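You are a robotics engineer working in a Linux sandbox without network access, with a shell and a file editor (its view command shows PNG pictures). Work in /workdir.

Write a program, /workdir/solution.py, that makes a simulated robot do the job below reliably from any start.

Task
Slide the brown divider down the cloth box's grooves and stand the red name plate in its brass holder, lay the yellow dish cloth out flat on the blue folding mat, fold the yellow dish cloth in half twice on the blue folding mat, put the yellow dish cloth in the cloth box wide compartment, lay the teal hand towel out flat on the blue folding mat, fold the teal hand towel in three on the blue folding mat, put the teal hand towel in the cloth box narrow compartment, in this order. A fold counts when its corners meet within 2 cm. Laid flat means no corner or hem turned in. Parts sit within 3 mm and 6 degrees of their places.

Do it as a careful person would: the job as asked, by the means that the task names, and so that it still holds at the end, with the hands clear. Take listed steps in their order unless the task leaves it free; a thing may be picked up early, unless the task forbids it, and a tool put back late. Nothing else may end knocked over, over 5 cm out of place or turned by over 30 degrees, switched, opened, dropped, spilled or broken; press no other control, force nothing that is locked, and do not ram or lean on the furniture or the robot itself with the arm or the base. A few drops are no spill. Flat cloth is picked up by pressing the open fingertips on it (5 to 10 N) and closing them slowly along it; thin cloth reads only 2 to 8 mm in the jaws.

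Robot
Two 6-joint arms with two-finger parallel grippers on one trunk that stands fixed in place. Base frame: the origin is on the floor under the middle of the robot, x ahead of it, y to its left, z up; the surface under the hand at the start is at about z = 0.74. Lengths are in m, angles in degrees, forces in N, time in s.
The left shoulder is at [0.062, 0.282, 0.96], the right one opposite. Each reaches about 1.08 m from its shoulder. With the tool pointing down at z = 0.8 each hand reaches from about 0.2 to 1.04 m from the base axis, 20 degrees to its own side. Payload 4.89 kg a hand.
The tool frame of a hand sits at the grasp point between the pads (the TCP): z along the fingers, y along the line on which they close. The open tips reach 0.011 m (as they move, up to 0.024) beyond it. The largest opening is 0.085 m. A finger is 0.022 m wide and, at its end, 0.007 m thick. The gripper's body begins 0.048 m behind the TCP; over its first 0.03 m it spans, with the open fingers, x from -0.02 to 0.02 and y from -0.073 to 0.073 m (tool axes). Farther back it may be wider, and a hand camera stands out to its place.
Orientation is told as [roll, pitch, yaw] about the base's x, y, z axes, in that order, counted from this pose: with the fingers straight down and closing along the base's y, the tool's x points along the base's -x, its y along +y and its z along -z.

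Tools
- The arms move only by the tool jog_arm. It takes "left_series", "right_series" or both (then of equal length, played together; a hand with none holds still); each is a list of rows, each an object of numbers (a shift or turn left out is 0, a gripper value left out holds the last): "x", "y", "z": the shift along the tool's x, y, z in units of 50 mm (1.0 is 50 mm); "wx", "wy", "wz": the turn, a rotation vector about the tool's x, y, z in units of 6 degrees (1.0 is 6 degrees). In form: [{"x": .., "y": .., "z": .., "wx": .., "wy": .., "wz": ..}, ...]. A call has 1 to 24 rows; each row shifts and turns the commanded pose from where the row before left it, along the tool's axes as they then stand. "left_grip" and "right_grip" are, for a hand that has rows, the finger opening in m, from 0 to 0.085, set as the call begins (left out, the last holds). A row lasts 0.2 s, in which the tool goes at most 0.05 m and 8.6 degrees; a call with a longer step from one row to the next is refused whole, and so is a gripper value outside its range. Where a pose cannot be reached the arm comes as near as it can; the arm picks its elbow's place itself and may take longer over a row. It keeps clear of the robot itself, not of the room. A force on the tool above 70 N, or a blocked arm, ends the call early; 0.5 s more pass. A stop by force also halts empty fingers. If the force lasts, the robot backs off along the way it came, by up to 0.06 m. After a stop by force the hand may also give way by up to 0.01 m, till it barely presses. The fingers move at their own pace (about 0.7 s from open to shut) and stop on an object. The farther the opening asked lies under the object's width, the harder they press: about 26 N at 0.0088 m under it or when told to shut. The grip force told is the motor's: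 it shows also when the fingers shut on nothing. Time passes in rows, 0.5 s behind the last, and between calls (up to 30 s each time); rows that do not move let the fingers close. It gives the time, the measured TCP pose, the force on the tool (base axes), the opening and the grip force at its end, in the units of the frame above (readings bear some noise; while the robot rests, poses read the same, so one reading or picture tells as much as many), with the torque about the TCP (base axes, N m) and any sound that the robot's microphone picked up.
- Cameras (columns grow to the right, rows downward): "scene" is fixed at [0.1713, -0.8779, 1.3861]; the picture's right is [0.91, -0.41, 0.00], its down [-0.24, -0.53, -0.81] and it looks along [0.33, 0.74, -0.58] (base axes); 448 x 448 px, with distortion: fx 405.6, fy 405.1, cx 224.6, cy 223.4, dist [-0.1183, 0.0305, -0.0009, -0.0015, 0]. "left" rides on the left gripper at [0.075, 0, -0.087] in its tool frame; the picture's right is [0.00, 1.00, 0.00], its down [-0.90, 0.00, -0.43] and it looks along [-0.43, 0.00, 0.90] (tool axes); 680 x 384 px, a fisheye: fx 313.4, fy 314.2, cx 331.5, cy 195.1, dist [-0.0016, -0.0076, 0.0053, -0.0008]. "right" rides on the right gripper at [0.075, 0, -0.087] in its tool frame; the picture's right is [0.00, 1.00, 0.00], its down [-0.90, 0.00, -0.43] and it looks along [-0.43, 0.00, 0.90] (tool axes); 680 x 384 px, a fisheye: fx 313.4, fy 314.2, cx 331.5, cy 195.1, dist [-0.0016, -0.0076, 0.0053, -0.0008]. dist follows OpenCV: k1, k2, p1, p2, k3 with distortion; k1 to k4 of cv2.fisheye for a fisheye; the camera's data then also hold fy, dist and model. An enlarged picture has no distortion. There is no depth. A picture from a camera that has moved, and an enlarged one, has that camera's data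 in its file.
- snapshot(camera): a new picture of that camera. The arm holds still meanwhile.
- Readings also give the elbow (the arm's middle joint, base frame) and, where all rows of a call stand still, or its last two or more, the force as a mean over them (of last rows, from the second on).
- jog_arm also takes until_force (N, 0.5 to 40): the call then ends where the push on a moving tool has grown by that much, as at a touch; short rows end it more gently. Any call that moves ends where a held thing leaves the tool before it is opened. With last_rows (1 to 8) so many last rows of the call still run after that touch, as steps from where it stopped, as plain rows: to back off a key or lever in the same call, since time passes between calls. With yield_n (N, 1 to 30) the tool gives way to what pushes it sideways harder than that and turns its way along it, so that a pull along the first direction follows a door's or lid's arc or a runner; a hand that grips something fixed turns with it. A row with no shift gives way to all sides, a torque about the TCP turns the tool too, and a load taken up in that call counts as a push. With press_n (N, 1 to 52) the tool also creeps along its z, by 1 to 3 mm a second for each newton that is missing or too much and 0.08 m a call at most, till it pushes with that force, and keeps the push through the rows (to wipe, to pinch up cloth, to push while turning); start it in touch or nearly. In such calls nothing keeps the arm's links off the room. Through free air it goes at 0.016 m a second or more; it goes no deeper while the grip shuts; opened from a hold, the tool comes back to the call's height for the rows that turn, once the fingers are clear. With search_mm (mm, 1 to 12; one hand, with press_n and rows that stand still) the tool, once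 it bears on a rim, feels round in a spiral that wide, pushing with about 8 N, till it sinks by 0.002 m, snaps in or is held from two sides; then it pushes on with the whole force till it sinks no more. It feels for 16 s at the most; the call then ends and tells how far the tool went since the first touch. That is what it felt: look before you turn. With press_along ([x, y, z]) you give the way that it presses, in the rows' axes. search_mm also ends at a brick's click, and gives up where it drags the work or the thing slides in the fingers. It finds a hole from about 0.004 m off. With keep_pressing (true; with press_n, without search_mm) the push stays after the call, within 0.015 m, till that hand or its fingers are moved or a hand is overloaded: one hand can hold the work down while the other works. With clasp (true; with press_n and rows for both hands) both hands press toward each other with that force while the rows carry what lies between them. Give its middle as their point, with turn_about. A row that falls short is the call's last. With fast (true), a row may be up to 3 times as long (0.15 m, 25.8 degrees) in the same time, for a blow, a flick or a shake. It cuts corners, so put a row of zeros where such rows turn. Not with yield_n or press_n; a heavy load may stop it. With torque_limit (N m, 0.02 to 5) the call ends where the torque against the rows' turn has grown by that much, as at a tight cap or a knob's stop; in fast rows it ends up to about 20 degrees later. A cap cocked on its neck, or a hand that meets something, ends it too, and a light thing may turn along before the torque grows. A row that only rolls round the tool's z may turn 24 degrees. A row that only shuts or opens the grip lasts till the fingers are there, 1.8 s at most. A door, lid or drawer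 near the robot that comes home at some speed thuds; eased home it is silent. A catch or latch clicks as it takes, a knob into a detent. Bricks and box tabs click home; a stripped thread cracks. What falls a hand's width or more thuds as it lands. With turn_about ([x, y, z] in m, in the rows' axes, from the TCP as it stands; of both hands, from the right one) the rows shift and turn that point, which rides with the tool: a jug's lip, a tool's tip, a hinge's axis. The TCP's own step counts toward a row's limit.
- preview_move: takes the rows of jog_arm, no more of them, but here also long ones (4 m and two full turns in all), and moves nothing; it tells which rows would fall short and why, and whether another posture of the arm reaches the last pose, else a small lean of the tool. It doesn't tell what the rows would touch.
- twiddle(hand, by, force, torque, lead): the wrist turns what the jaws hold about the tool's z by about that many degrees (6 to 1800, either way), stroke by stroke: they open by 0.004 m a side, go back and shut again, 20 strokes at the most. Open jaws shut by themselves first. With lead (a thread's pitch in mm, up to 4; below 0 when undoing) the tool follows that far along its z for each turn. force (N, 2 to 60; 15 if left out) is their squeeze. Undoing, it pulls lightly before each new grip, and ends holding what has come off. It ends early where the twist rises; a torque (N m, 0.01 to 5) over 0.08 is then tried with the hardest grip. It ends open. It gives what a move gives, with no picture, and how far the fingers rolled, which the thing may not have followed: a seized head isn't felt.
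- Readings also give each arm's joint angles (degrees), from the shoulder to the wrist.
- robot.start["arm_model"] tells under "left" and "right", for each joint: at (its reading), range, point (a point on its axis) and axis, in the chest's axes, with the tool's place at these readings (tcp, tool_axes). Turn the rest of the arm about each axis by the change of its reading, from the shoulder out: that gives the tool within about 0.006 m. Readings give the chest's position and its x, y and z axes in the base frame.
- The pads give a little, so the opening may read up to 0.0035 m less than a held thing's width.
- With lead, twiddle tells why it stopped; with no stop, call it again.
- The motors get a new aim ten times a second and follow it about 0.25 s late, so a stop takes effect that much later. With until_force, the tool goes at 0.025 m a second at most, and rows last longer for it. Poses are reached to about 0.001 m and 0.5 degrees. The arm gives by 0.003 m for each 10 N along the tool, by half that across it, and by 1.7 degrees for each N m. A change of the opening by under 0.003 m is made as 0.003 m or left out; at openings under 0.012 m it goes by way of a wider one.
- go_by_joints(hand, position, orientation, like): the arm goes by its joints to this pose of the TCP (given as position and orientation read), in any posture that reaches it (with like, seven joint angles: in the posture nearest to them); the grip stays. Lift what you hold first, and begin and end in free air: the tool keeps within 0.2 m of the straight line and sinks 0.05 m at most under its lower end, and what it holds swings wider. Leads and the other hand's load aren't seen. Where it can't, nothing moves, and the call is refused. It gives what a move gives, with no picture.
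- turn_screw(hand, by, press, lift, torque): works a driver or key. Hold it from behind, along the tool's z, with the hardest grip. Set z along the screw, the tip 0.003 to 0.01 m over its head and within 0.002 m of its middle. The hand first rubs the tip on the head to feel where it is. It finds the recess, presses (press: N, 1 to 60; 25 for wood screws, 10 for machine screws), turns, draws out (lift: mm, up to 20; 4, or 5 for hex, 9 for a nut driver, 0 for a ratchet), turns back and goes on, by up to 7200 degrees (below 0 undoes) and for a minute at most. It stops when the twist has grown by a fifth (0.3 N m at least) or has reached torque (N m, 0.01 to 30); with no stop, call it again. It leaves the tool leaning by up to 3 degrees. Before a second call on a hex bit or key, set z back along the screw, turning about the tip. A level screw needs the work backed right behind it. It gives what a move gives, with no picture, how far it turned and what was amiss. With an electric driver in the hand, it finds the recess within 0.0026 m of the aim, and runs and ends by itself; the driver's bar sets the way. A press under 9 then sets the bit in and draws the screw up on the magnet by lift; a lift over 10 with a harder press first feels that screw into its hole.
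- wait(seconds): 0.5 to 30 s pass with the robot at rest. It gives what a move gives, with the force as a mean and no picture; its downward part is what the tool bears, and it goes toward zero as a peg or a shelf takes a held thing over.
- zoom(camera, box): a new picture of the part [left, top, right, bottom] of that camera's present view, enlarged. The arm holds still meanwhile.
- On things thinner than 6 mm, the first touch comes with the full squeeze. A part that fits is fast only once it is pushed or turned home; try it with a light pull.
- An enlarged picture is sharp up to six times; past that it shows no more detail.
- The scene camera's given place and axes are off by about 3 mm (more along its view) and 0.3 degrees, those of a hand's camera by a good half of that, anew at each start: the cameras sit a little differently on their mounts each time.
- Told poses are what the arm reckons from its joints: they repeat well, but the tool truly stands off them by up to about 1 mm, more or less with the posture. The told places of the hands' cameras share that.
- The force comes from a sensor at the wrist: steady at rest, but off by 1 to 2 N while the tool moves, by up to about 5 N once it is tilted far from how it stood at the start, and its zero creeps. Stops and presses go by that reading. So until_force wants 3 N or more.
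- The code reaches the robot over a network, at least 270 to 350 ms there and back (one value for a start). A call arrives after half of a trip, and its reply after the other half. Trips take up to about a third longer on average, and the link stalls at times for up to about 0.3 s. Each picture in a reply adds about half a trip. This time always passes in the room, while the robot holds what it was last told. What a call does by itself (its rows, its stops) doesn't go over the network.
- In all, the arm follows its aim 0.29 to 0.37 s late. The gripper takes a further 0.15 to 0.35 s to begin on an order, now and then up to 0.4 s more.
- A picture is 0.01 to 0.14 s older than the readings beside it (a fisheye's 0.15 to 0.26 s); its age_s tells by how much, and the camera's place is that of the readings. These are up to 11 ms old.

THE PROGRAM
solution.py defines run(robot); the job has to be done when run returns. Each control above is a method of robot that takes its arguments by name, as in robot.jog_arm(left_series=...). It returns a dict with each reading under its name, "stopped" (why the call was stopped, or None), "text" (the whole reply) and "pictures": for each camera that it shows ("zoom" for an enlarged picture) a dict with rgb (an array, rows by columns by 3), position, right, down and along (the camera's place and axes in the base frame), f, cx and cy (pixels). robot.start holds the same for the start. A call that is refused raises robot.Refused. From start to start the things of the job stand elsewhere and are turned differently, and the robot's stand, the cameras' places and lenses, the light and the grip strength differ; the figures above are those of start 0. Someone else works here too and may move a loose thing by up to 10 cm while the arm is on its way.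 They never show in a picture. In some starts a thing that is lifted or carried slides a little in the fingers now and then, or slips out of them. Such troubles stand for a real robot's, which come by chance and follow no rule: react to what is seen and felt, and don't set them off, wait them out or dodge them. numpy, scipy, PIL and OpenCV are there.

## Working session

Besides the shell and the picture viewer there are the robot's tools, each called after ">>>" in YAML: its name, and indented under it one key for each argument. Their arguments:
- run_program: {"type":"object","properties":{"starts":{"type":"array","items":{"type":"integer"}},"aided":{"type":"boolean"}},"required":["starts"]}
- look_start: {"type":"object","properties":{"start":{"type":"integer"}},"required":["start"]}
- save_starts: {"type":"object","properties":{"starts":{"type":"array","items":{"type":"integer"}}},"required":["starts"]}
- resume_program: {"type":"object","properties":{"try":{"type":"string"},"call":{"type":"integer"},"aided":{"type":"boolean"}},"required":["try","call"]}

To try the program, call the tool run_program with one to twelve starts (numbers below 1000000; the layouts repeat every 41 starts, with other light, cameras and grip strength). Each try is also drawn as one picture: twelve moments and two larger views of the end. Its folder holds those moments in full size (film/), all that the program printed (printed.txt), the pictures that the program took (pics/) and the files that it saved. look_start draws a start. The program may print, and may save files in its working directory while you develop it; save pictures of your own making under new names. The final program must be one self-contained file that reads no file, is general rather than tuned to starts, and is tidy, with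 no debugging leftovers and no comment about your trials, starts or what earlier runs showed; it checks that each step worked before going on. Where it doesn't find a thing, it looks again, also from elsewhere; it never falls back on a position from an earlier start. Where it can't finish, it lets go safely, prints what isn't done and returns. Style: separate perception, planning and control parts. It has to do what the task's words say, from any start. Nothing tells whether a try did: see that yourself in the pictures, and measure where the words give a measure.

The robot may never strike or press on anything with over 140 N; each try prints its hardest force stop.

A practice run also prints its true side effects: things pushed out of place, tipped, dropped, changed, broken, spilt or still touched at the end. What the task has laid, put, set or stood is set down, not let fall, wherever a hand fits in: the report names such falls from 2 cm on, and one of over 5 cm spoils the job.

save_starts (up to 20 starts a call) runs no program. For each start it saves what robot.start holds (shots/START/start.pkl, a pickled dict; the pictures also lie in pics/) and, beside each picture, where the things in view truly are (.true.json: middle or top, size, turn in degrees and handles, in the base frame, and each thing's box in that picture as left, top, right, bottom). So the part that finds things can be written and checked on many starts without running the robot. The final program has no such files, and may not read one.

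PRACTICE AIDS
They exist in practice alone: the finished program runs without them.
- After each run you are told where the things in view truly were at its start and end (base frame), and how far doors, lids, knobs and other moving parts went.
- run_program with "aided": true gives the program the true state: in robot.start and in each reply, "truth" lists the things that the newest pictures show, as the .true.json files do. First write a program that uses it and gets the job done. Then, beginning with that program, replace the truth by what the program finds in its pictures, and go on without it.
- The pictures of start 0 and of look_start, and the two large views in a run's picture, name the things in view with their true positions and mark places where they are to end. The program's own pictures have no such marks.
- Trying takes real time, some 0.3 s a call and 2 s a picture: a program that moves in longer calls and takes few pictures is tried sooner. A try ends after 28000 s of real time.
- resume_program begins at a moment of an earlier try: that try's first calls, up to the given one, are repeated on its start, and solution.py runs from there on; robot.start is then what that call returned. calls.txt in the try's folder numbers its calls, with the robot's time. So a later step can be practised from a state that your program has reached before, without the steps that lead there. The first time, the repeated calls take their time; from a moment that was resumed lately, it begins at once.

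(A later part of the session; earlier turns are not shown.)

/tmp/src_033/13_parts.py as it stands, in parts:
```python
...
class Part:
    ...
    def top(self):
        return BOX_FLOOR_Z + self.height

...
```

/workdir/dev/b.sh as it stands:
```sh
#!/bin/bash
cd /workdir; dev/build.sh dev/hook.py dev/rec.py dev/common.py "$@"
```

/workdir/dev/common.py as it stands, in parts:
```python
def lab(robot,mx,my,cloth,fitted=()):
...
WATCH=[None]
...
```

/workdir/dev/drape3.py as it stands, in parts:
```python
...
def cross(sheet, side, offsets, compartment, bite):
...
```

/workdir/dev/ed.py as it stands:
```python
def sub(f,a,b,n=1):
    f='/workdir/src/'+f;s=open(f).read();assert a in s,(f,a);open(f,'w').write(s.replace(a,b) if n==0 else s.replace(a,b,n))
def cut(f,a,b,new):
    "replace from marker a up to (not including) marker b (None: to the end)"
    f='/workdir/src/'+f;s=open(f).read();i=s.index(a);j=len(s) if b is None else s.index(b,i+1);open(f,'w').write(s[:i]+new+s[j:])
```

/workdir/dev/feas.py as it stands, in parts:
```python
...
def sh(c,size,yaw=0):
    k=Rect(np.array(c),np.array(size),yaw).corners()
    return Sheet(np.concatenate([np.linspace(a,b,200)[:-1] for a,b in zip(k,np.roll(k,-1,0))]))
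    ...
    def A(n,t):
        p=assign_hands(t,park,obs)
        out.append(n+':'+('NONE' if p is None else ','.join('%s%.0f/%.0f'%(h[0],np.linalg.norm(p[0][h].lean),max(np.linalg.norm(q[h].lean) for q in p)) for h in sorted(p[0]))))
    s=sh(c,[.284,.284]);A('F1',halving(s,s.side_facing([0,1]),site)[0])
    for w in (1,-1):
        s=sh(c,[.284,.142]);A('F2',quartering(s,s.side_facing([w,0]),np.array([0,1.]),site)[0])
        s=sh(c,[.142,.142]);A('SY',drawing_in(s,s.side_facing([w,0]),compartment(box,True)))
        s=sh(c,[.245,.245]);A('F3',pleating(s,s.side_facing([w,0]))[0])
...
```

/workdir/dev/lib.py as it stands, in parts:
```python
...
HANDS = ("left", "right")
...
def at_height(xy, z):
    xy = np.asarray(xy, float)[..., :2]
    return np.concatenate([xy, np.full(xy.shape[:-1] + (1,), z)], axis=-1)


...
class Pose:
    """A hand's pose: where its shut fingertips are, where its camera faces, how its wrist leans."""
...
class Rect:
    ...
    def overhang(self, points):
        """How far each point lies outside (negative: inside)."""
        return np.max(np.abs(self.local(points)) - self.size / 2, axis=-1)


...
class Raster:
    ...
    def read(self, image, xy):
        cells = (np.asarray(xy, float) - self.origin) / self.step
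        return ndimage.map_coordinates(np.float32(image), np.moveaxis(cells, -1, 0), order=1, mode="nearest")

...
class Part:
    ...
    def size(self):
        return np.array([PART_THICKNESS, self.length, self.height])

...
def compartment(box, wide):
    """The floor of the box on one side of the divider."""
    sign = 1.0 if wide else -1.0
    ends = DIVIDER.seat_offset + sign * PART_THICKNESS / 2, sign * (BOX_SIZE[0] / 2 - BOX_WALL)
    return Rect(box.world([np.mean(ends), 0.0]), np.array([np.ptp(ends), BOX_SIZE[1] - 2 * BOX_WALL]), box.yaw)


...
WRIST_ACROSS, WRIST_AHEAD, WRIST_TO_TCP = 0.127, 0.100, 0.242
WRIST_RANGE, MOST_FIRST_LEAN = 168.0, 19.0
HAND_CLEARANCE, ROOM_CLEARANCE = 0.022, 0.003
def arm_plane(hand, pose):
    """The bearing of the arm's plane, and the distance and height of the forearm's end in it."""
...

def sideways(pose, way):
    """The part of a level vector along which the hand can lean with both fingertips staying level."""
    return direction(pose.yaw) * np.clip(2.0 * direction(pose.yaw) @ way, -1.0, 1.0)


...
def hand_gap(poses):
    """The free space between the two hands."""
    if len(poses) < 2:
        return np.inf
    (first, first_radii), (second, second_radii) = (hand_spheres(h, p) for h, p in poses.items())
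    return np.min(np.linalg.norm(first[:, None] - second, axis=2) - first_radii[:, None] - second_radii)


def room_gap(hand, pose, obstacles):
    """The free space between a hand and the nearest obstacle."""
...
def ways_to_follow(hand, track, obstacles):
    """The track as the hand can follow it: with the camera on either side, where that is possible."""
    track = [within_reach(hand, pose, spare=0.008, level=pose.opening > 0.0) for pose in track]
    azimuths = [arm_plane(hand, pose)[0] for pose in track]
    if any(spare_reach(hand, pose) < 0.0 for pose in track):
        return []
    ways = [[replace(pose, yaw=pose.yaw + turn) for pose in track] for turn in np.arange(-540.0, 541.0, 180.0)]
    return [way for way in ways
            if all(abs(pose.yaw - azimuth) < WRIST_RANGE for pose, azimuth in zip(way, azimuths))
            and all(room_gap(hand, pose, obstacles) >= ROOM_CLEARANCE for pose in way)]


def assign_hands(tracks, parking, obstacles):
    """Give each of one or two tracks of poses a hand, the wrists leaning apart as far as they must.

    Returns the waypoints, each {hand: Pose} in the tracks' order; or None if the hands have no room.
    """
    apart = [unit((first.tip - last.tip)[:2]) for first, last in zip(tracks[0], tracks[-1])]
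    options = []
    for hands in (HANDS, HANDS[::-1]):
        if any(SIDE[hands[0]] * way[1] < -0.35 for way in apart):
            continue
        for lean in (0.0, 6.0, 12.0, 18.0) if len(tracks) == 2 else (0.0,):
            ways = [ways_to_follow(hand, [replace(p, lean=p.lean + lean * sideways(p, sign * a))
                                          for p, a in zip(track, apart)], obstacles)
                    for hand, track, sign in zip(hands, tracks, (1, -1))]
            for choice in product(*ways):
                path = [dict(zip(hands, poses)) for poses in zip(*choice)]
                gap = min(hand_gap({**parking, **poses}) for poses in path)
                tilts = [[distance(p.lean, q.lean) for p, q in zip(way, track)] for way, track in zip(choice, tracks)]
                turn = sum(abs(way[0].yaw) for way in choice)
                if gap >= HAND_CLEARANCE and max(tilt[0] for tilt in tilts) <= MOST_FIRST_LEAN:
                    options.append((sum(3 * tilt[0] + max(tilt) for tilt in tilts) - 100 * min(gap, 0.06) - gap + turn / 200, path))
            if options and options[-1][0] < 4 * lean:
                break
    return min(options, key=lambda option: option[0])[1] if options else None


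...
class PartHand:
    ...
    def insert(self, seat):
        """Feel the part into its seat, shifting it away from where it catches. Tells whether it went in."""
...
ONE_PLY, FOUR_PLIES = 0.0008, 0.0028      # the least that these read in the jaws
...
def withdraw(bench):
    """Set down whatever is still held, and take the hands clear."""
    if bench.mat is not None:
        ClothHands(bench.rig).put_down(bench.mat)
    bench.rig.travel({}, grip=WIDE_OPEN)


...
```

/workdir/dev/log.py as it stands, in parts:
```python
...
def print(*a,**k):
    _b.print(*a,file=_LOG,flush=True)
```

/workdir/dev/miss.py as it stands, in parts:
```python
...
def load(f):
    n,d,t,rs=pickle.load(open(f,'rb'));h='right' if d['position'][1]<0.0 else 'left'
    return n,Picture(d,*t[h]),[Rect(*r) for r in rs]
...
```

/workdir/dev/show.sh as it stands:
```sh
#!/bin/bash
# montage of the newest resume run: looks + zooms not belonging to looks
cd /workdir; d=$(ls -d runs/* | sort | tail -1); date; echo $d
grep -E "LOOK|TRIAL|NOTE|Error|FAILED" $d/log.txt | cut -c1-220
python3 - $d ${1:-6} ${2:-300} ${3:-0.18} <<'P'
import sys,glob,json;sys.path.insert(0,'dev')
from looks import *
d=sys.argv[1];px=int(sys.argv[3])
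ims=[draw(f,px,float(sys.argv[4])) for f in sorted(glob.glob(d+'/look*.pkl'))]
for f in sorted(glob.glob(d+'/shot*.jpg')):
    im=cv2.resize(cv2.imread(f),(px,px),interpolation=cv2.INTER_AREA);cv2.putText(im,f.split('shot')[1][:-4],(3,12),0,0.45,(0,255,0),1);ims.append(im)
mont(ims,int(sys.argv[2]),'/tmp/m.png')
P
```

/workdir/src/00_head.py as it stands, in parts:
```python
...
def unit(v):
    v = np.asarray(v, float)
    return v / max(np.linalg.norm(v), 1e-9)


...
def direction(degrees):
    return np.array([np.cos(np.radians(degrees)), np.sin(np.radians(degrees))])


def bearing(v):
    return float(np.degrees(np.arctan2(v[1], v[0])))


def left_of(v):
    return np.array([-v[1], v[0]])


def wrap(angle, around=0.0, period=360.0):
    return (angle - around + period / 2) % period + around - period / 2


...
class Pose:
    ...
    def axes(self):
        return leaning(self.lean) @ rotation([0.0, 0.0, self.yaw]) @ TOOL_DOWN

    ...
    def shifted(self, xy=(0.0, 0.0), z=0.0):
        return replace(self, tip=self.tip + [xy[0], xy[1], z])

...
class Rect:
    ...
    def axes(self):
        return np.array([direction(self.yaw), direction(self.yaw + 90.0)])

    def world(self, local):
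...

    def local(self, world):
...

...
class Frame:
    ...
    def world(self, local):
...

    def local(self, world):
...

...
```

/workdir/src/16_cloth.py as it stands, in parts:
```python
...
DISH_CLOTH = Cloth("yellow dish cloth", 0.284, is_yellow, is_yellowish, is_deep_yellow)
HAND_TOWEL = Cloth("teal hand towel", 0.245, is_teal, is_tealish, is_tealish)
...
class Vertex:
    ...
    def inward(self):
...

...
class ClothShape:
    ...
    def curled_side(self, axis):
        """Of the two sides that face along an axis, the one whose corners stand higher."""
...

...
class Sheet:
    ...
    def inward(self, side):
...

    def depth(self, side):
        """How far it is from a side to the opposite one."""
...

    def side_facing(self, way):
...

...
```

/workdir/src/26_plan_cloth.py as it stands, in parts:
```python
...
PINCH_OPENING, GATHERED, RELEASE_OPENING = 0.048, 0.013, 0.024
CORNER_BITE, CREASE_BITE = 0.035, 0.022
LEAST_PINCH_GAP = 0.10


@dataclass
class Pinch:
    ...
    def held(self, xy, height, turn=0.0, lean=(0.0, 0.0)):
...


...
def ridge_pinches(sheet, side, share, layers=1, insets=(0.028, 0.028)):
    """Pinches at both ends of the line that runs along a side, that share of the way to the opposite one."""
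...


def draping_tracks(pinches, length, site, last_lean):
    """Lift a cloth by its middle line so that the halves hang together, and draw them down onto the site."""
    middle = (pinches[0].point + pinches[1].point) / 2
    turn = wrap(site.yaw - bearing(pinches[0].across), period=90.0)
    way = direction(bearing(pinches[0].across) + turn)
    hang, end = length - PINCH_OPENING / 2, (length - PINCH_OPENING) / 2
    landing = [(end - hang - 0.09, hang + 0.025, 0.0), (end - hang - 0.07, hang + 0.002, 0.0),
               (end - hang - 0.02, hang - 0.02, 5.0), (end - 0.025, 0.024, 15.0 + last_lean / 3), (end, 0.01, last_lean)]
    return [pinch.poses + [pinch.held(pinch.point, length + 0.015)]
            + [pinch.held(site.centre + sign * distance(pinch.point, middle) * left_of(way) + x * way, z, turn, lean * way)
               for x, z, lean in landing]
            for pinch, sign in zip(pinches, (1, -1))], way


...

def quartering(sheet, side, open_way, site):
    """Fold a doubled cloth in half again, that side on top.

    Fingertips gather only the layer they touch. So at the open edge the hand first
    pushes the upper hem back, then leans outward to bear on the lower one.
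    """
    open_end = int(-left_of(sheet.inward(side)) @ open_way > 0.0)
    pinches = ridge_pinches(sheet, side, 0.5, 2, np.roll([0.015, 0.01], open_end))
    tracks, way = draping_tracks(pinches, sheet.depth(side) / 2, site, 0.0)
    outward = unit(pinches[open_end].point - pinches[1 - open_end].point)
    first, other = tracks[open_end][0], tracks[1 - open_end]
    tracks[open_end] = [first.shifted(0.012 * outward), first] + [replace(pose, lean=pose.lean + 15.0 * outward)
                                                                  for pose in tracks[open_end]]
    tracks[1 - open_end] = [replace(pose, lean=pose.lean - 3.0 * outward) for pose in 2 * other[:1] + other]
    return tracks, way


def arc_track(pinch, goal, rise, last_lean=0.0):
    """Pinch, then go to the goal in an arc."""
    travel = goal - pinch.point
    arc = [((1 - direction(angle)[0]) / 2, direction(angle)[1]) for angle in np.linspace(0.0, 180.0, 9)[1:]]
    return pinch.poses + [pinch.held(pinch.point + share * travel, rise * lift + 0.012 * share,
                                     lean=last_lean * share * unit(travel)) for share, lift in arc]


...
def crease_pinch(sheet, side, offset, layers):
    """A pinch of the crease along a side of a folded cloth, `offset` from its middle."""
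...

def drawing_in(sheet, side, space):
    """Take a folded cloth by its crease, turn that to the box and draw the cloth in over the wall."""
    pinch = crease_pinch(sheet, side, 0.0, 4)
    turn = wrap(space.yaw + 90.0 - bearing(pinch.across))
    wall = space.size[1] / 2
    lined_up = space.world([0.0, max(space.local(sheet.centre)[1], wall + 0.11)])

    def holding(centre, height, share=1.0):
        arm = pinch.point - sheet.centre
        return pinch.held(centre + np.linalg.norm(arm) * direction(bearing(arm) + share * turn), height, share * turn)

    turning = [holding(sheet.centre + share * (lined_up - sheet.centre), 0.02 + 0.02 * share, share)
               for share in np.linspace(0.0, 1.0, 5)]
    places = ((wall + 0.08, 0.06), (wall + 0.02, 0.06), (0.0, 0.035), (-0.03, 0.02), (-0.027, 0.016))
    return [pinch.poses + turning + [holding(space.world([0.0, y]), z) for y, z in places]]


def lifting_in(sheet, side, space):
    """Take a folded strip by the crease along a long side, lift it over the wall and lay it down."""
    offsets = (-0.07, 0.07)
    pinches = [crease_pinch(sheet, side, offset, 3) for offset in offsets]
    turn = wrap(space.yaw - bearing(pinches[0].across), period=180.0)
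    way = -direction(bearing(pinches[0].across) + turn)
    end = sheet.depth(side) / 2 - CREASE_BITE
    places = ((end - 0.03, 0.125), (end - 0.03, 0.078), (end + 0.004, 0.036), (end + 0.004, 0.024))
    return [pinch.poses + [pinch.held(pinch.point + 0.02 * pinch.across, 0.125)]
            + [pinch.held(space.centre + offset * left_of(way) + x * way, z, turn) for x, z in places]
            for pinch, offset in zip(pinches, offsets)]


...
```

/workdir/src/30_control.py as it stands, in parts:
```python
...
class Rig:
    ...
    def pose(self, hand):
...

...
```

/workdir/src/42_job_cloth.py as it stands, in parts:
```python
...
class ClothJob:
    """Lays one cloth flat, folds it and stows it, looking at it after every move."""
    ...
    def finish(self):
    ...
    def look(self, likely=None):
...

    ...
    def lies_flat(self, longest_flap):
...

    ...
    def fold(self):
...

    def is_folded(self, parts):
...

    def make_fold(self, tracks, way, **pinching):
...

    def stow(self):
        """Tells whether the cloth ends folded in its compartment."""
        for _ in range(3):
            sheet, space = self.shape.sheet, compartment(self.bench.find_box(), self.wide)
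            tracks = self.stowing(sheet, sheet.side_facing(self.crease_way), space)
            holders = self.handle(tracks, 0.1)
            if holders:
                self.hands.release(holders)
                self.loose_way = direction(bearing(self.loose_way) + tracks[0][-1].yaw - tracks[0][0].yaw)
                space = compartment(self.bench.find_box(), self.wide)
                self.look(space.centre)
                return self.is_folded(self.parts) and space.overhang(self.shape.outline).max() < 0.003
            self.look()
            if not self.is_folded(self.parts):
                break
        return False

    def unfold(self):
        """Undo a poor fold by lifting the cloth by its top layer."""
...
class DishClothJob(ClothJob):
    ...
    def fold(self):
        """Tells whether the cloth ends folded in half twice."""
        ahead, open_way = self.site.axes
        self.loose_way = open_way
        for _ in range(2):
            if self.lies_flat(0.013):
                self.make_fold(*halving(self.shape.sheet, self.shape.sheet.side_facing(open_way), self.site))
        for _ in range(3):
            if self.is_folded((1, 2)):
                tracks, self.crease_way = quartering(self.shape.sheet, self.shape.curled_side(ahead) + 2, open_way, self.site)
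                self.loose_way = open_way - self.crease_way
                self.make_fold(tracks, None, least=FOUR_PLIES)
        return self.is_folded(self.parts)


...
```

```bash
cd /workdir && sed -n 1,30p src/10_camera.py | grep -n "self\." ; cat > dev/t33.py <<'E'
@guarded
def run(robot):
    J=lab(robot,0.52,-0.08,DISH_CLOTH);J.waiting=HAND_TOWEL;WATCH[0]='yellow'
    J.finish();_b.print('done')
    J.unfold();_b.print(J.shape.area/J.cloth.side**2)
    withdraw(J.bench)
E
dev/b.sh dev/t33.py
```

```text
19:        self.data = data
20:        self.position, self.axes = camera_place(data, mount)
21:        self.focal = np.array([data["f"], data.get("fy", data["f"])])
22:        self.middle = np.array([data["cx"], data["cy"]])
23:        self.fisheye = data.get("model") == "fisheye"
25:        self.rgb = ((np.asarray(data["rgb"]) + 2.0) * gain).astype(np.float32)
28:        seen = (np.asarray(points, float) - self.position) @ self.axes.T
29:        if self.fisheye:
built
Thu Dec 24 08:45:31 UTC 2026
```

>>> resume_program:
  try: "runs/031_start7"
  call: 83
  aided: true

```text
start 7: the program ran to its end; ended at 349 s after 102 calls; force stops 0; side effects: none; picture: runs/061_start7/film.png
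truly, at the start (base frame, m): brown divider middle [0.764, -0.137, 0.768], turned -82.0 degrees; red name plate middle [0.823, -0.129, 0.781], turned -82.0 degrees; yellow dish cloth middle [0.465, 0.197, 0.76], its own corners [[0.442, 0.217, 0.741], [0.45, 0.134, 0.741], [0.519, 0.186, 0.741], [0.449, 0.303, 0.741]], 25% lying open; blue folding mat top [0.52, -0.08, 0.742], turned -90.0 degrees; cloth box wide compartment top [0.587, -0.43, 0.746], turned -90.0 degrees; teal hand towel middle [0.685, 0.207, 0.754], its own corners [[0.764, 0.254, 0.779], [0.758, 0.172, 0.741], [0.714, 0.081, 0.743], [0.553, 0.208, 0.741]], 45% lying open; cloth box narrow compartment top [0.433, -0.43, 0.746], turned -90.0 degrees; cloth box middle [0.535, -0.43, 0.758], turned -90.0 degrees; slotted rest middle [0.794, -0.133, 0.749], turned -82.0 degrees
truly, at the end (base frame, m): brown divider middle [0.764, -0.137, 0.768], turned -82.0 degrees; red name plate middle [0.823, -0.129, 0.781], turned -82.0 degrees; yellow dish cloth middle [0.491, -0.063, 0.753], its own corners [[0.508, 0.123, 0.742], [0.502, -0.066, 0.743], [0.465, -0.239, 0.779], [0.418, 0.001, 0.762]], 46% lying open; blue folding mat top [0.52, -0.08, 0.742], turned -90.0 degrees; cloth box wide compartment top [0.588, -0.43, 0.746], turned -90.0 degrees; teal hand towel middle [0.685, 0.207, 0.754], its own corners [[0.764, 0.254, 0.779], [0.758, 0.172, 0.741], [0.714, 0.081, 0.743], [0.553, 0.209, 0.743]], 45% lying open; cloth box narrow compartment top [0.434, -0.43, 0.746], turned -90.0 degrees; cloth box middle [0.535, -0.43, 0.758], turned -90.0 degrees
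done
0.43381172115074246
```

```bash
cd /workdir && dev/show.sh 6 300 0.18 | cut -c1-220
```

```text
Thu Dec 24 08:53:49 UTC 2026
runs/061_start7
LOOK 0 y call 10 area 1.002 len [284. 285. 280. 287.] cd [-1.  3.  2.  3.] sd [1. 2. 1. 1.] ([[0.386, -0.241, 0.753], [0.669, -0.238, 0.743], [0.669, 0.048, 0.743], [0.387, 0.043, 0.753]], 1.0, 0.754)
NOTE F1
NOTE l1.9/r1.9
LOOK 1 y call 27 area 0.501 len [281. 144. 283. 142.] cd [-2.  2.  2.  5.] sd [1. 1. 1. 1.] ([[0.375, -0.015, 0.743], [0.66, -0.016, 0.743], [0.661, -0.015, 0.745], [0.383, -0.017, 0.76]], 0.5, 0.76)
NOTE F2
NOTE l3.5/r6.7
LOOK 2 y call 49 area 0.240 len [137. 141. 145. 136.] cd [2. 3. 2. 7.] sd [2. 2. 2. 2.] ([[0.602, -0.022, 0.744], [0.603, -0.023, 0.746], [0.602, -0.028, 0.748], [0.592, -0.034, 0.743]], 0.25, 0.766)
NOTE STOW
NOTE r2.4
LOOK 3 y call 76 area 0.263 len [136. 147. 148. 162.] cd [12. 10. 11. 11.] sd [4. 2. 4. 9.] ([[0.522, -0.365, 0.752], [0.524, -0.364, 0.754], [0.51, -0.39, 0.75], [0.525, -0.385, 0.747]], 0.27, 0.768)
NOTE UNFOLD
NOTE r4.0
LOOK 4 y call 95 area 0.434 len [171. 220. 158. 203.] cd [10. 31. -8. 17.] sd [25. 14. 16. 11.] ([[0.508, 0.123, 0.742], [0.502, -0.066, 0.743], [0.465, -0.239, 0.779], [0.418, 0.001, 0.762]], 0.46, 0.785)
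LOOK 5 y call 101 area 0.434 len [171. 220. 161. 204.] cd [10. 29. -7. 16.] sd [22. 12. 16. 10.] ([[0.508, 0.123, 0.742], [0.502, -0.066, 0.743], [0.465, -0.239, 0.779], [0.418, 0.001, 0.762]], 0.46, 0.785)
```

View /tmp/m.png

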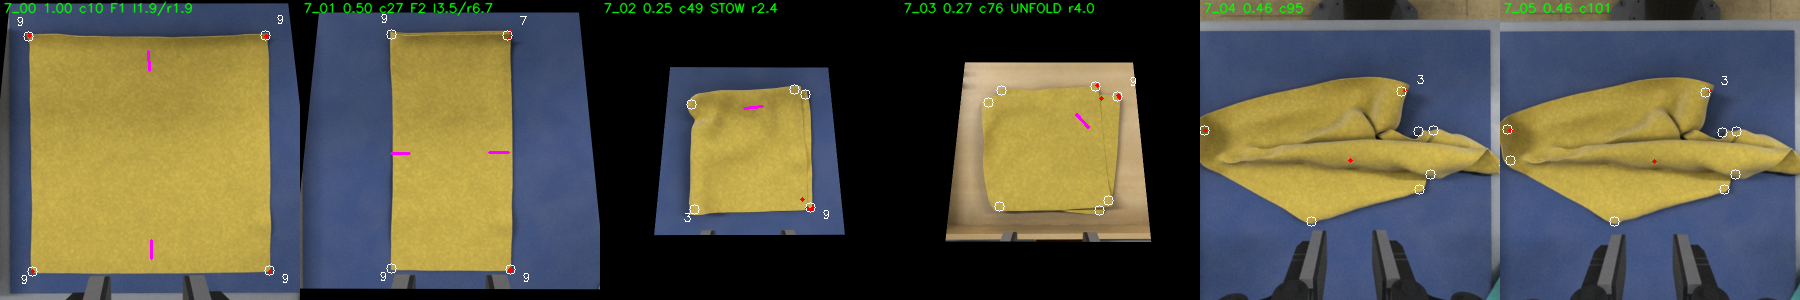

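```bash
cd /workdir && python3 - <<'P'
import sys;sys.path.insert(0,'dev')
from ed import *
f='26_plan_cloth.py'
cut(f,'def draping_tracks','def quartering','''def draping_tracks(pinches, length, centre, way, last_lean):
    """Lift a cloth by its middle line so that the halves hang together, and draw them that way down onto the centre."""
    middle = (pinches[0].point + pinches[1].point) / 2
    turn = wrap(bearing(way) - bearing(pinches[0].across))
    hang, end = length - PINCH_OPENING / 2, (length - PINCH_OPENING) / 2
    start = centre + (end - hang - 0.09) * way
    landing = [(end - hang - 0.07, hang + 0.002, 0.0), (end - hang - 0.02, hang - 0.02, 5.0),
               (end - 0.025, 0.024, 15.0 + last_lean / 3), (end, 0.01, last_lean)]
    places = [(middle + share * (start - middle), length + 0.015, share * turn, 0.0) for share in np.linspace(0.0, 1.0, 7)]
    places += [(centre + x * way, z, turn, lean) for x, z, lean in landing]
    return [pinch.poses + [pinch.held(xy + turned(pinch.point - middle, angle), z, angle, lean * way)
                           for xy, z, angle, lean in places] for pinch in pinches]


def halving(sheet, centre, way):
    """Fold a flat cloth in half, its crease facing that way."""
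    side = sheet.side_facing(-way)
    return draping_tracks(ridge_pinches(sheet, side, 0.5), sheet.depth(side) / 2, centre, way, 30.0)


''')
cut(f,'def quartering','def arc_track','''def quartering(sheet, side, centre, way):
    """Fold a cloth whose crease faces that way in half again, so that the new crease does and that side ends on top.

    Fingertips gather only the layer they touch. So at the open edge the hand first
    pushes the upper hem back, then leans outward to bear on the lower one.
    """
    order = 1 if left_of(sheet.inward(side)) @ way < 0.0 else -1
    pinches = ridge_pinches(sheet, side, 0.5, 2, (0.015, 0.01)[::order])[::order]
    at_hems, at_crease = draping_tracks(pinches, sheet.depth(side) / 2, centre, way, 0.0)
    outward = [unit((first.tip - second.tip)[:2]) for first, second in zip(at_hems, at_crease)]
    leaned = [[replace(pose, lean=pose.lean + lean * out) for pose, out in zip(track, outward)]
              for track, lean in ((at_hems, 15.0), (at_crease, -3.0))]
    return [[at_hems[0].shifted(0.012 * outward[0]), at_hems[0]] + leaned[0], 2 * leaned[1][:1] + leaned[1]]


''')
cut(f,'def drawing_in','def lifting_in','''def drawing_in(sheet, side, space):
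    """Take a folded cloth by the crease that faces the box, and draw it in over the wall."""
    pinch = crease_pinch(sheet, side, 0.0, 4)
    turn = wrap(space.yaw + 90.0 - bearing(pinch.across))
    wall, start = space.size[1] / 2, space.local(pinch.point)[1]
    places = ((max(start - 0.015, wall + 0.03), 0.045), (wall + 0.03, 0.06), (wall - 0.03, 0.06),
              (-0.055, 0.035), (-0.085, 0.02), (-0.082, 0.016))
    return [pinch.poses + [pinch.held(pinch.point, 0.02)] + [pinch.held(space.world([0.0, y]), z, turn) for y, z in places]]


''')
sub('00_head.py','def wrap(','''def turned(v, degrees):
    return np.linalg.norm(v) * direction(bearing(v) + degrees)


def wrap(''')
f='42_job_cloth.py'
cut(f,'        ahead, open_way = self.site.axes','        return self.is_folded(self.parts)','''        ahead, self.crease_way = self.site.axes[0], -self.site.axes[1]
        self.loose_way = -self.crease_way
        for _ in range(2):
            if self.lies_flat(0.013):
                self.make_fold(halving(self.shape.sheet, self.site.centre, self.crease_way), self.crease_way)
        before_box = self.site.world([np.clip(self.site.local(compartment(self.bench.box, self.wide).centre)[0], -0.07, 0.07), 0.0])
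        for _ in range(3):
            if self.is_folded((1, 2)):
                tracks = quartering(self.shape.sheet, self.shape.curled_side(ahead) + 2, before_box, self.crease_way)
                self.loose_way = unit((tracks[0][-1].tip - tracks[1][-1].tip)[:2]) - self.crease_way
                self.make_fold(tracks, None, least=FOUR_PLIES)
''')
sub(f,'''                self.loose_way = direction(bearing(self.loose_way) + tracks[0][-1].yaw - tracks[0][0].yaw)
''','')
s=open('dev/feas.py').read()
s=s.replace("halving(s,s.side_facing([0,1]),site)[0]","halving(s,c,np.array([0,-1.]))").replace("quartering(s,s.side_facing([w,0]),np.array([0,1.]),site)[0]","quartering(s,s.side_facing([w,0]),c+[0.067,0],np.array([0,-1.]))").replace("s=sh(c,[.142,.142]);A('SY',drawing_in(s,s.side_facing([w,0])","s=sh(c+[0.067,0],[.142,.142]);A('SY',drawing_in(s,s.side_facing([0,-1])")
s=s.replace("for h in sorted(p[0]))))","for h in sorted(p[0]))+'g%.0f'%(1000*min(min(hand_gap(q),.099) for q in p))))")
open('dev/feas.py','w').write(s)
P
dev/build.sh; python3 dev/feas.py
```

```text
built
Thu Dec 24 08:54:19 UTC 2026
0.52 -0.13 F1:l0/30,r0/30g44 F2:l12/31,r15/21g28 SY:r5/8g99 F3:l0/15,r0/15g99 ST:l7/9,r7/9g47 F2:l6/22,r9/17g66 SY:r5/8g99 F3:l0/15,r0/15g99 ST:l7/9,r7/9g45
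0.52 0.02 F1:l0/30,r0/30g44 F2:l6/26,r9/17g66 SY:r5/8g99 F3:l0/15,r0/15g99 ST:l4/6,r4/6g46 F2:l12/31,r15/21g26 SY:r5/8g99 F3:l0/15,r0/15g99 ST:l4/6,r4/6g45
0.57 0.07 F1:l0/30,r0/30g45 F2:l6/26,r9/17g64 SY:r5/8g99 F3:l0/15,r0/15g99 ST:l4/6,r4/6g58 F2:l12/31,r15/21g26 SY:r5/8g99 F3:l0/15,r0/15g99 ST:l4/6,r4/6g58
0.62 -0.13 F1:l0/30,r0/30g44 F2:l12/31,r15/21g28 SY:r5/8g99 F3:l0/15,r0/15g99 ST:l4/12,r4/6g39 F2:l6/21,r9/17g46 SY:r5/8g99 F3:l0/15,r0/15g99 ST:l4/13,r4/6g33
0.67 -0.13 F1:l0/30,r0/30g44 F2:l12/31,r15/21g28 SY:r5/8g99 F3:l0/15,r0/15g99 ST:l4/18,r4/6g57 F2:l6/21,r9/17g32 SY:r5/8g99 F3:l0/15,r0/15g99 ST:l4/19,r4/6g51
0.67 0.02 F1:l0/27,r0/30g42 F2:l6/26,r9/17g36 SY:r5/8g99 F3:l0/15,r0/15g99 ST:l4/6,r4/6g55 F2:l12/27,r15/21g23 SY:r5/8g99 F3:l0/15,r0/15g99 ST:l4/6,r4/6g54
```

```bash
cd /workdir && cat > dev/feas2.py <<'E'
import sys;sys.path.insert(0,'/workdir/dev')
from lib import *
for mx,my in ((0.52,-0.13),(0.57,0.07),(0.67,-0.13),(0.67,0.02)):
  for far in HANDS:
    out=[]
    for ang in (90,75,60):
      for lr in (3,12):
        g=9
        for y in (0.14,0.05,-0.065):
            c=np.array([mx+0.067,my+y]);d=direction(90-ang if far=='left' else 90+ang)
            best=-1
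            for a,b in product((0,180,-180,360,-360),repeat=2):
                P={'left':Pose(at_height(c+0.0585*d,0.8),bearing(d)+a,15*d),'right':Pose(at_height(c-0.0585*d,0.8),bearing(d)+b,-lr*d)}
                if all(abs(p.yaw-arm_plane(h,p)[0])<168 for h,p in P.items()) and hand_gap(P)>best: best=hand_gap(P);yy=[round(p.yaw) for p in P.values()]
            g=min(g,best)
        out.append('%d/%d:%.0f%s'%(ang,lr,g*1000,yy))
    print(mx,my,far,*out)
E
python3 dev/feas2.py; python3 - <<'P'
import pickle
s=pickle.load(open('/workdir/shots/0/start.pkl','rb'))
print([j['range'] for j in (s['arm_model']['left']['joints'] if 'joints' in s['arm_model']['left'] else [])] or s['arm_model']['left'].get('range'))
P
```

```text
0.52 -0.13 left 90/3:22[-180, 0] 90/12:63[-180, 0] 75/3:34[-165, 15] 75/12:73[-165, 15] 60/3:52[-150, 30] 60/12:88[-150, 30]
0.52 -0.13 right 90/3:4[0, 0] 90/12:26[0, 0] 75/3:19[-15, 165] 75/12:61[-15, 165] 60/3:32[-30, 150] 60/12:70[-30, 150]
0.57 0.07 left 90/3:9[-180, 0] 90/12:28[-180, 0] 75/3:20[-165, 15] 75/12:62[-165, 15] 60/3:29[-150, 30] 60/12:69[-150, 30]
0.57 0.07 right 90/3:20[0, 180] 90/12:62[0, 180] 75/3:34[-15, 165] 75/12:72[-15, 165] 60/3:55[-30, 150] 60/12:88[-30, 150]
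0.67 -0.13 left 90/3:20[-180, 0] 90/12:62[-180, 0] 75/3:30[-165, 15] 75/12:70[-165, 15] 60/3:47[-150, 30] 60/12:84[-150, 30]
0.67 -0.13 right 90/3:4[0, 0] 90/12:26[0, 0] 75/3:18[-15, 165] 75/12:61[-15, 165] 60/3:30[-30, 150] 60/12:69[-30, 150]
0.67 0.02 left 90/3:9[-180, 0] 90/12:28[-180, 0] 75/3:22[-165, 15] 75/12:63[-165, 15] 60/3:33[-150, 30] 60/12:72[-150, 30]
0.67 0.02 right 90/3:16[0, 180] 90/12:60[0, 180] 75/3:27[-15, 165] 75/12:67[-15, 165] 60/3:45[-30, 150] 60/12:81[-30, 150]
[[-170.0, 170.0], [-95.0, 112.0], [0.0, 0.0], [2.0, 164.0], [-66.0, 273.0], [-170.0, 170.0], [-175.0, 175.0]]
```

```bash
cd /workdir && python3 - <<'P'
import sys;sys.path.insert(0,'dev')
from ed import *
f='26_plan_cloth.py'
sub(f,'(0.015, 0.01)[::order]','(0.015, 0.013)[::order]');sub(f,'(at_crease, -3.0)','(at_crease, -12.0)')
P
dev/build.sh;python3 dev/feas.py | tr ' ' '\n' | grep F2 | xargs; cat > dev/t33.py <<'E'
@guarded
def run(robot):
    J=lab(robot,0.52,-0.08,DISH_CLOTH);J.waiting=HAND_TOWEL;WATCH[0]='yellow'
    J.look();J.fold();side(J.rig,at_height(J.shape.centre,0.75),0.12);J.stow();side(J.rig,at_height(J.shape.centre,0.75),0.12)
E
dev/b.sh dev/t33.py
```

```text
built
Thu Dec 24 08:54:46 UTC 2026
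F2:l12/31,r24/28g48 F2:l0/16,r12/19g57 F2:l0/21,r12/19g53 F2:l12/31,r24/28g42 F2:l0/21,r12/19g48 F2:l12/31,r24/28g42 F2:l12/31,r24/28g48 F2:l0/15,r12/19g38 F2:l12/31,r24/28g48 F2:l0/15,r12/19g29 F2:l0/21,r12/19g24 F2:l12/27,r24/28g40
built
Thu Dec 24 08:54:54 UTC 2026
```

>>> resume_program:
  try: "runs/031_start7"
  call: 83
  aided: true

```text
start 7: the program ran to its end; ended at 303 s after 79 calls; force stops 0; side effects: none; picture: runs/062_start7/film.png
truly, at the start (base frame, m): brown divider middle [0.764, -0.137, 0.768], turned -82.0 degrees; red name plate middle [0.823, -0.129, 0.781], turned -82.0 degrees; yellow dish cloth middle [0.465, 0.197, 0.76], its own corners [[0.442, 0.217, 0.741], [0.45, 0.134, 0.741], [0.519, 0.186, 0.741], [0.449, 0.303, 0.741]], 25% lying open; blue folding mat top [0.52, -0.08, 0.742], turned -90.0 degrees; cloth box wide compartment top [0.587, -0.43, 0.746], turned -90.0 degrees; teal hand towel middle [0.685, 0.207, 0.754], its own corners [[0.764, 0.254, 0.779], [0.758, 0.172, 0.741], [0.714, 0.081, 0.743], [0.553, 0.208, 0.741]], 45% lying open; cloth box narrow compartment top [0.433, -0.43, 0.746], turned -90.0 degrees; cloth box middle [0.535, -0.43, 0.758], turned -90.0 degrees; slotted rest middle [0.794, -0.133, 0.749], turned -82.0 degrees
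truly, at the end (base frame, m): brown divider middle [0.764, -0.137, 0.768], turned -82.0 degrees; red name plate middle [0.823, -0.129, 0.781], turned -82.0 degrees; yellow dish cloth middle [0.584, -0.45, 0.75], its own corners [[0.519, -0.375, 0.753], [0.518, -0.375, 0.755], [0.513, -0.39, 0.753], [0.518, -0.39, 0.747]], 27% lying open; blue folding mat top [0.52, -0.08, 0.742], turned -90.0 degrees; cloth box wide compartment top [0.588, -0.43, 0.746], turned -90.0 degrees; teal hand towel middle [0.685, 0.207, 0.754], its own corners [[0.764, 0.254, 0.779], [0.758, 0.172, 0.741], [0.714, 0.081, 0.743], [0.553, 0.209, 0.743]], 45% lying open; cloth box narrow compartment top [0.434, -0.43, 0.746], turned -90.0 degrees; cloth box middle [0.535, -0.43, 0.758], turned -90.0 degrees; slotted rest middle [0.794, -0.133, 0.749], turned -82.0 degrees
truly, parts that move: number thirty-four staff locker door turns from 0 (shut) to 92 (open) degrees: 0 at the start, 0 to 0 on the way, 0 at the end
```

```bash
cd /workdir && dev/show.sh 6 300 0.16 | cut -c1-220
```

```text
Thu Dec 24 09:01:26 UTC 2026
runs/062_start7
LOOK 0 y call 10 area 0.995 len [282. 284. 280. 285.] cd [-1.  1.  2.  2.] sd [1. 1. 1. 1.] ([[0.386, -0.241, 0.753], [0.669, -0.238, 0.743], [0.669, 0.048, 0.743], [0.387, 0.043, 0.753]], 1.0, 0.754)
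NOTE F1
NOTE l2.4/r2.4
LOOK 1 y call 28 area 0.497 len [279. 141. 284. 142.] cd [-1.  1.  1.  4.] sd [1. 1. 1. 1.] ([[0.375, -0.015, 0.743], [0.661, -0.017, 0.743], [0.662, -0.016, 0.745], [0.382, -0.017, 0.758]], 0.51, 0.758)
NOTE F2
NOTE l2.9/r7.7
LOOK 2 y call 49 area 0.239 len [136. 144. 141. 136.] cd [4. 4. 2. 2.] sd [6. 1. 1. 1.] ([[0.522, -0.019, 0.746], [0.522, -0.017, 0.748], [0.522, -0.019, 0.75], [0.522, -0.03, 0.743]], 0.25, 0.764)
NOTE STOW
NOTE r4.5
LOOK 3 y call 78 area 0.253 len [139. 143. 141. 154.] cd [11.  1.  6.  4.] sd [3. 1. 3. 1.] ([[0.519, -0.375, 0.753], [0.518, -0.375, 0.755], [0.513, -0.39, 0.753], [0.518, -0.39, 0.747]], 0.27, 0.765)
```

View /tmp/m.png

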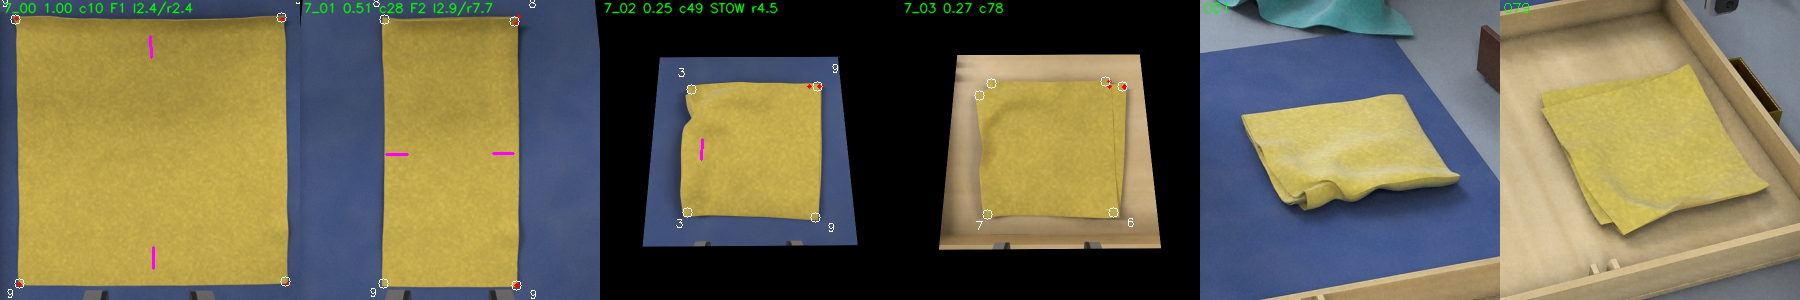

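```bash
cd /workdir && grep -n "WRIST_RANGE" src/*.py; python3 - <<'P'
import sys;sys.path.insert(0,'dev')
from ed import *
f='20_plan_arm.py'
sub(f,'def sideways(','''def wrist_turn(hand, pose):
    """The angle of the arm's last joint at this pose."""
    azimuth, axes = arm_plane(hand, pose)[0], pose.axes
    ahead = np.cross(axes[:, 2], at_height(direction(azimuth + 90.0), 0.0))
    return wrap(bearing(-ahead @ axes), around=pose.yaw - azimuth)


def sideways(''')
sub(f,'''    azimuths = [arm_plane(hand, pose)[0] for pose in track]
''','')
cut(f,'    ways = [[replace(pose, yaw=pose.yaw + turn)','def assign_hands','''    wrist = np.array([wrist_turn(hand, pose) for pose in track])
    ways = [[replace(pose, yaw=pose.yaw + turn) for pose in track]
            for turn in np.arange(-540.0, 541.0, 180.0) if np.abs(wrist + turn).max() < WRIST_RANGE]
    return [way for way in ways if all(room_gap(hand, pose, obstacles) >= ROOM_CLEARANCE for pose in way)]


''')
sub(f,'168.0, 19.0','171.0, 19.0')
P
dev/build.sh; python3 -c "
import sys;sys.path.insert(0,'dev')
from lib import *
for y,l in ((0,(0,0)),(50,(0,0)),(170,(20,20)),(-170,(0,20))):
    p=Pose(np.array([.58,.29,.9]),y,np.array(l,float));print(wrist_turn('left',p),y-arm_plane('left',p)[0])
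"
for a in 0 5 9; do sed "s/c+\[0.067,0\],np.array(\[0,-1.\]))/c+[0.067,0],direction(-90-w*$a))/" dev/feas.py > /tmp/f.py; python3 /tmp/f.py | tr ' ' '\n' | grep F2 | cut -c4- | xargs; done
```

```text
src/20_plan_arm.py:9:WRIST_RANGE, MOST_FIRST_LEAN = 168.0, 19.0
src/20_plan_arm.py:97:            if all(abs(pose.yaw - azimuth) < WRIST_RANGE for pose, azimuth in zip(way, azimuths))
src/22_plan_parts.py:66:                    and abs(pose.yaw - arm_plane(grasp.hand, pose)[0]) < WRIST_RANGE for pose in poses))
built
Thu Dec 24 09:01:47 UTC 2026
0.3303163658317487 0.33031636583175583
50.33031636583175 50.330316365831756
158.40683644443578 161.8321573204779
-180.420123288296 -179.80428681899303
l12/31,r24/28g48 l0/16,r12/19g57 l0/21,r12/19g53 l0/21,r12/19g57 l0/21,r12/19g48 l12/31,r24/28g42 l12/31,r24/28g48 l0/15,r12/19g38 l12/31,r24/28g48 l0/15,r12/19g29 l0/21,r12/19g24 l12/27,r24/28g40
l12/31,r24/28g48 l0/17,r12/19g57 l0/21,r12/19g54 l0/21,r12/19g57 l0/21,r12/19g55 l0/21,r12/19g57 l12/31,r24/28g48 l0/16,r12/19g50 l12/31,r24/28g48 l0/15,r12/19g42 l0/21,r12/19g35 l0/16,r12/19g41
l0/21,r12/19g52 l0/18,r12/19g57 l0/21,r12/19g56 l0/21,r12/19g57 l0/21,r12/19g57 l0/21,r12/19g57 l0/21,r12/19g52 l0/16,r12/19g57 l0/21,r12/19g47 l0/15,r12/19g53 l0/21,r12/19g45 l0/16,r12/19g47
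```

```bash
cd /workdir && python3 - <<'P'
import sys;sys.path.insert(0,'dev')
from ed import *
f='26_plan_cloth.py'
sub(f,'''    turn = wrap(bearing(way) - bearing(pinches[0].across))
''','''    turn = np.clip(wrap(bearing(way) - bearing(pinches[0].across)), -MOST_DRAPE_TURN, MOST_DRAPE_TURN)
    way = turned(pinches[0].across, turn)
''')
sub(f,'LEAST_PINCH_GAP = 0.10\n','LEAST_PINCH_GAP = 0.10\nMOST_DRAPE_TURN = 80.0                # as far as both wrists turn with their cameras facing outward\n')
sub(f,'''    places = ((max(start - 0.015, wall + 0.03), 0.045), (wall + 0.03, 0.06), (wall - 0.03, 0.06),
              (-0.055, 0.035), (-0.085, 0.02), (-0.082, 0.016))
    return [pinch.poses + [pinch.held(pinch.point, 0.02)] + [pinch.held(space.world([0.0, y]), z, turn) for y, z in places]]
''','''    places = ((wall + 0.03, 0.06), (wall - 0.03, 0.06), (-0.055, 0.035), (-0.085, 0.02), (-0.082, 0.016))
    return [pinch.poses + [pinch.held(pinch.point, 0.035)] + [pinch.held(space.world([0.0, y]), z, turn) for y, z in places]]
''')
sub(f,'wall, start = space.size[1] / 2, space.local(pinch.point)[1]','wall = space.size[1] / 2')
P
cat >> dev/common.py <<'E'
_fin=ClothJob.finish
def _fin2(self):
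    WATCH[0]=self.cloth.name
    try: _fin(self)
    except StepFailed as e:
        _b.print('FAILED',e)
        if self.bench.box.overhang(self.shape.centre)>0: raise
E
echo 'ClothJob.finish=_fin2
run=guarded(run)' > dev/full.py; dev/b.sh dev/full.py; python3 dev/feas.py | tr ' ' '\n' | grep -E "F2|NONE" | cut -c4- | xargs
```

```text
built
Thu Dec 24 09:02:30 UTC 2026
l0/21,r12/19g52 l0/18,r12/19g57 l0/21,r12/19g57 l0/21,r12/19g57 l0/21,r12/19g57 l0/21,r12/19g57 l0/21,r12/19g52 l0/16,r12/19g57 l0/21,r12/19g45 l0/15,r12/19g57 l0/21,r12/19g47 l0/16,r12/19g49
```

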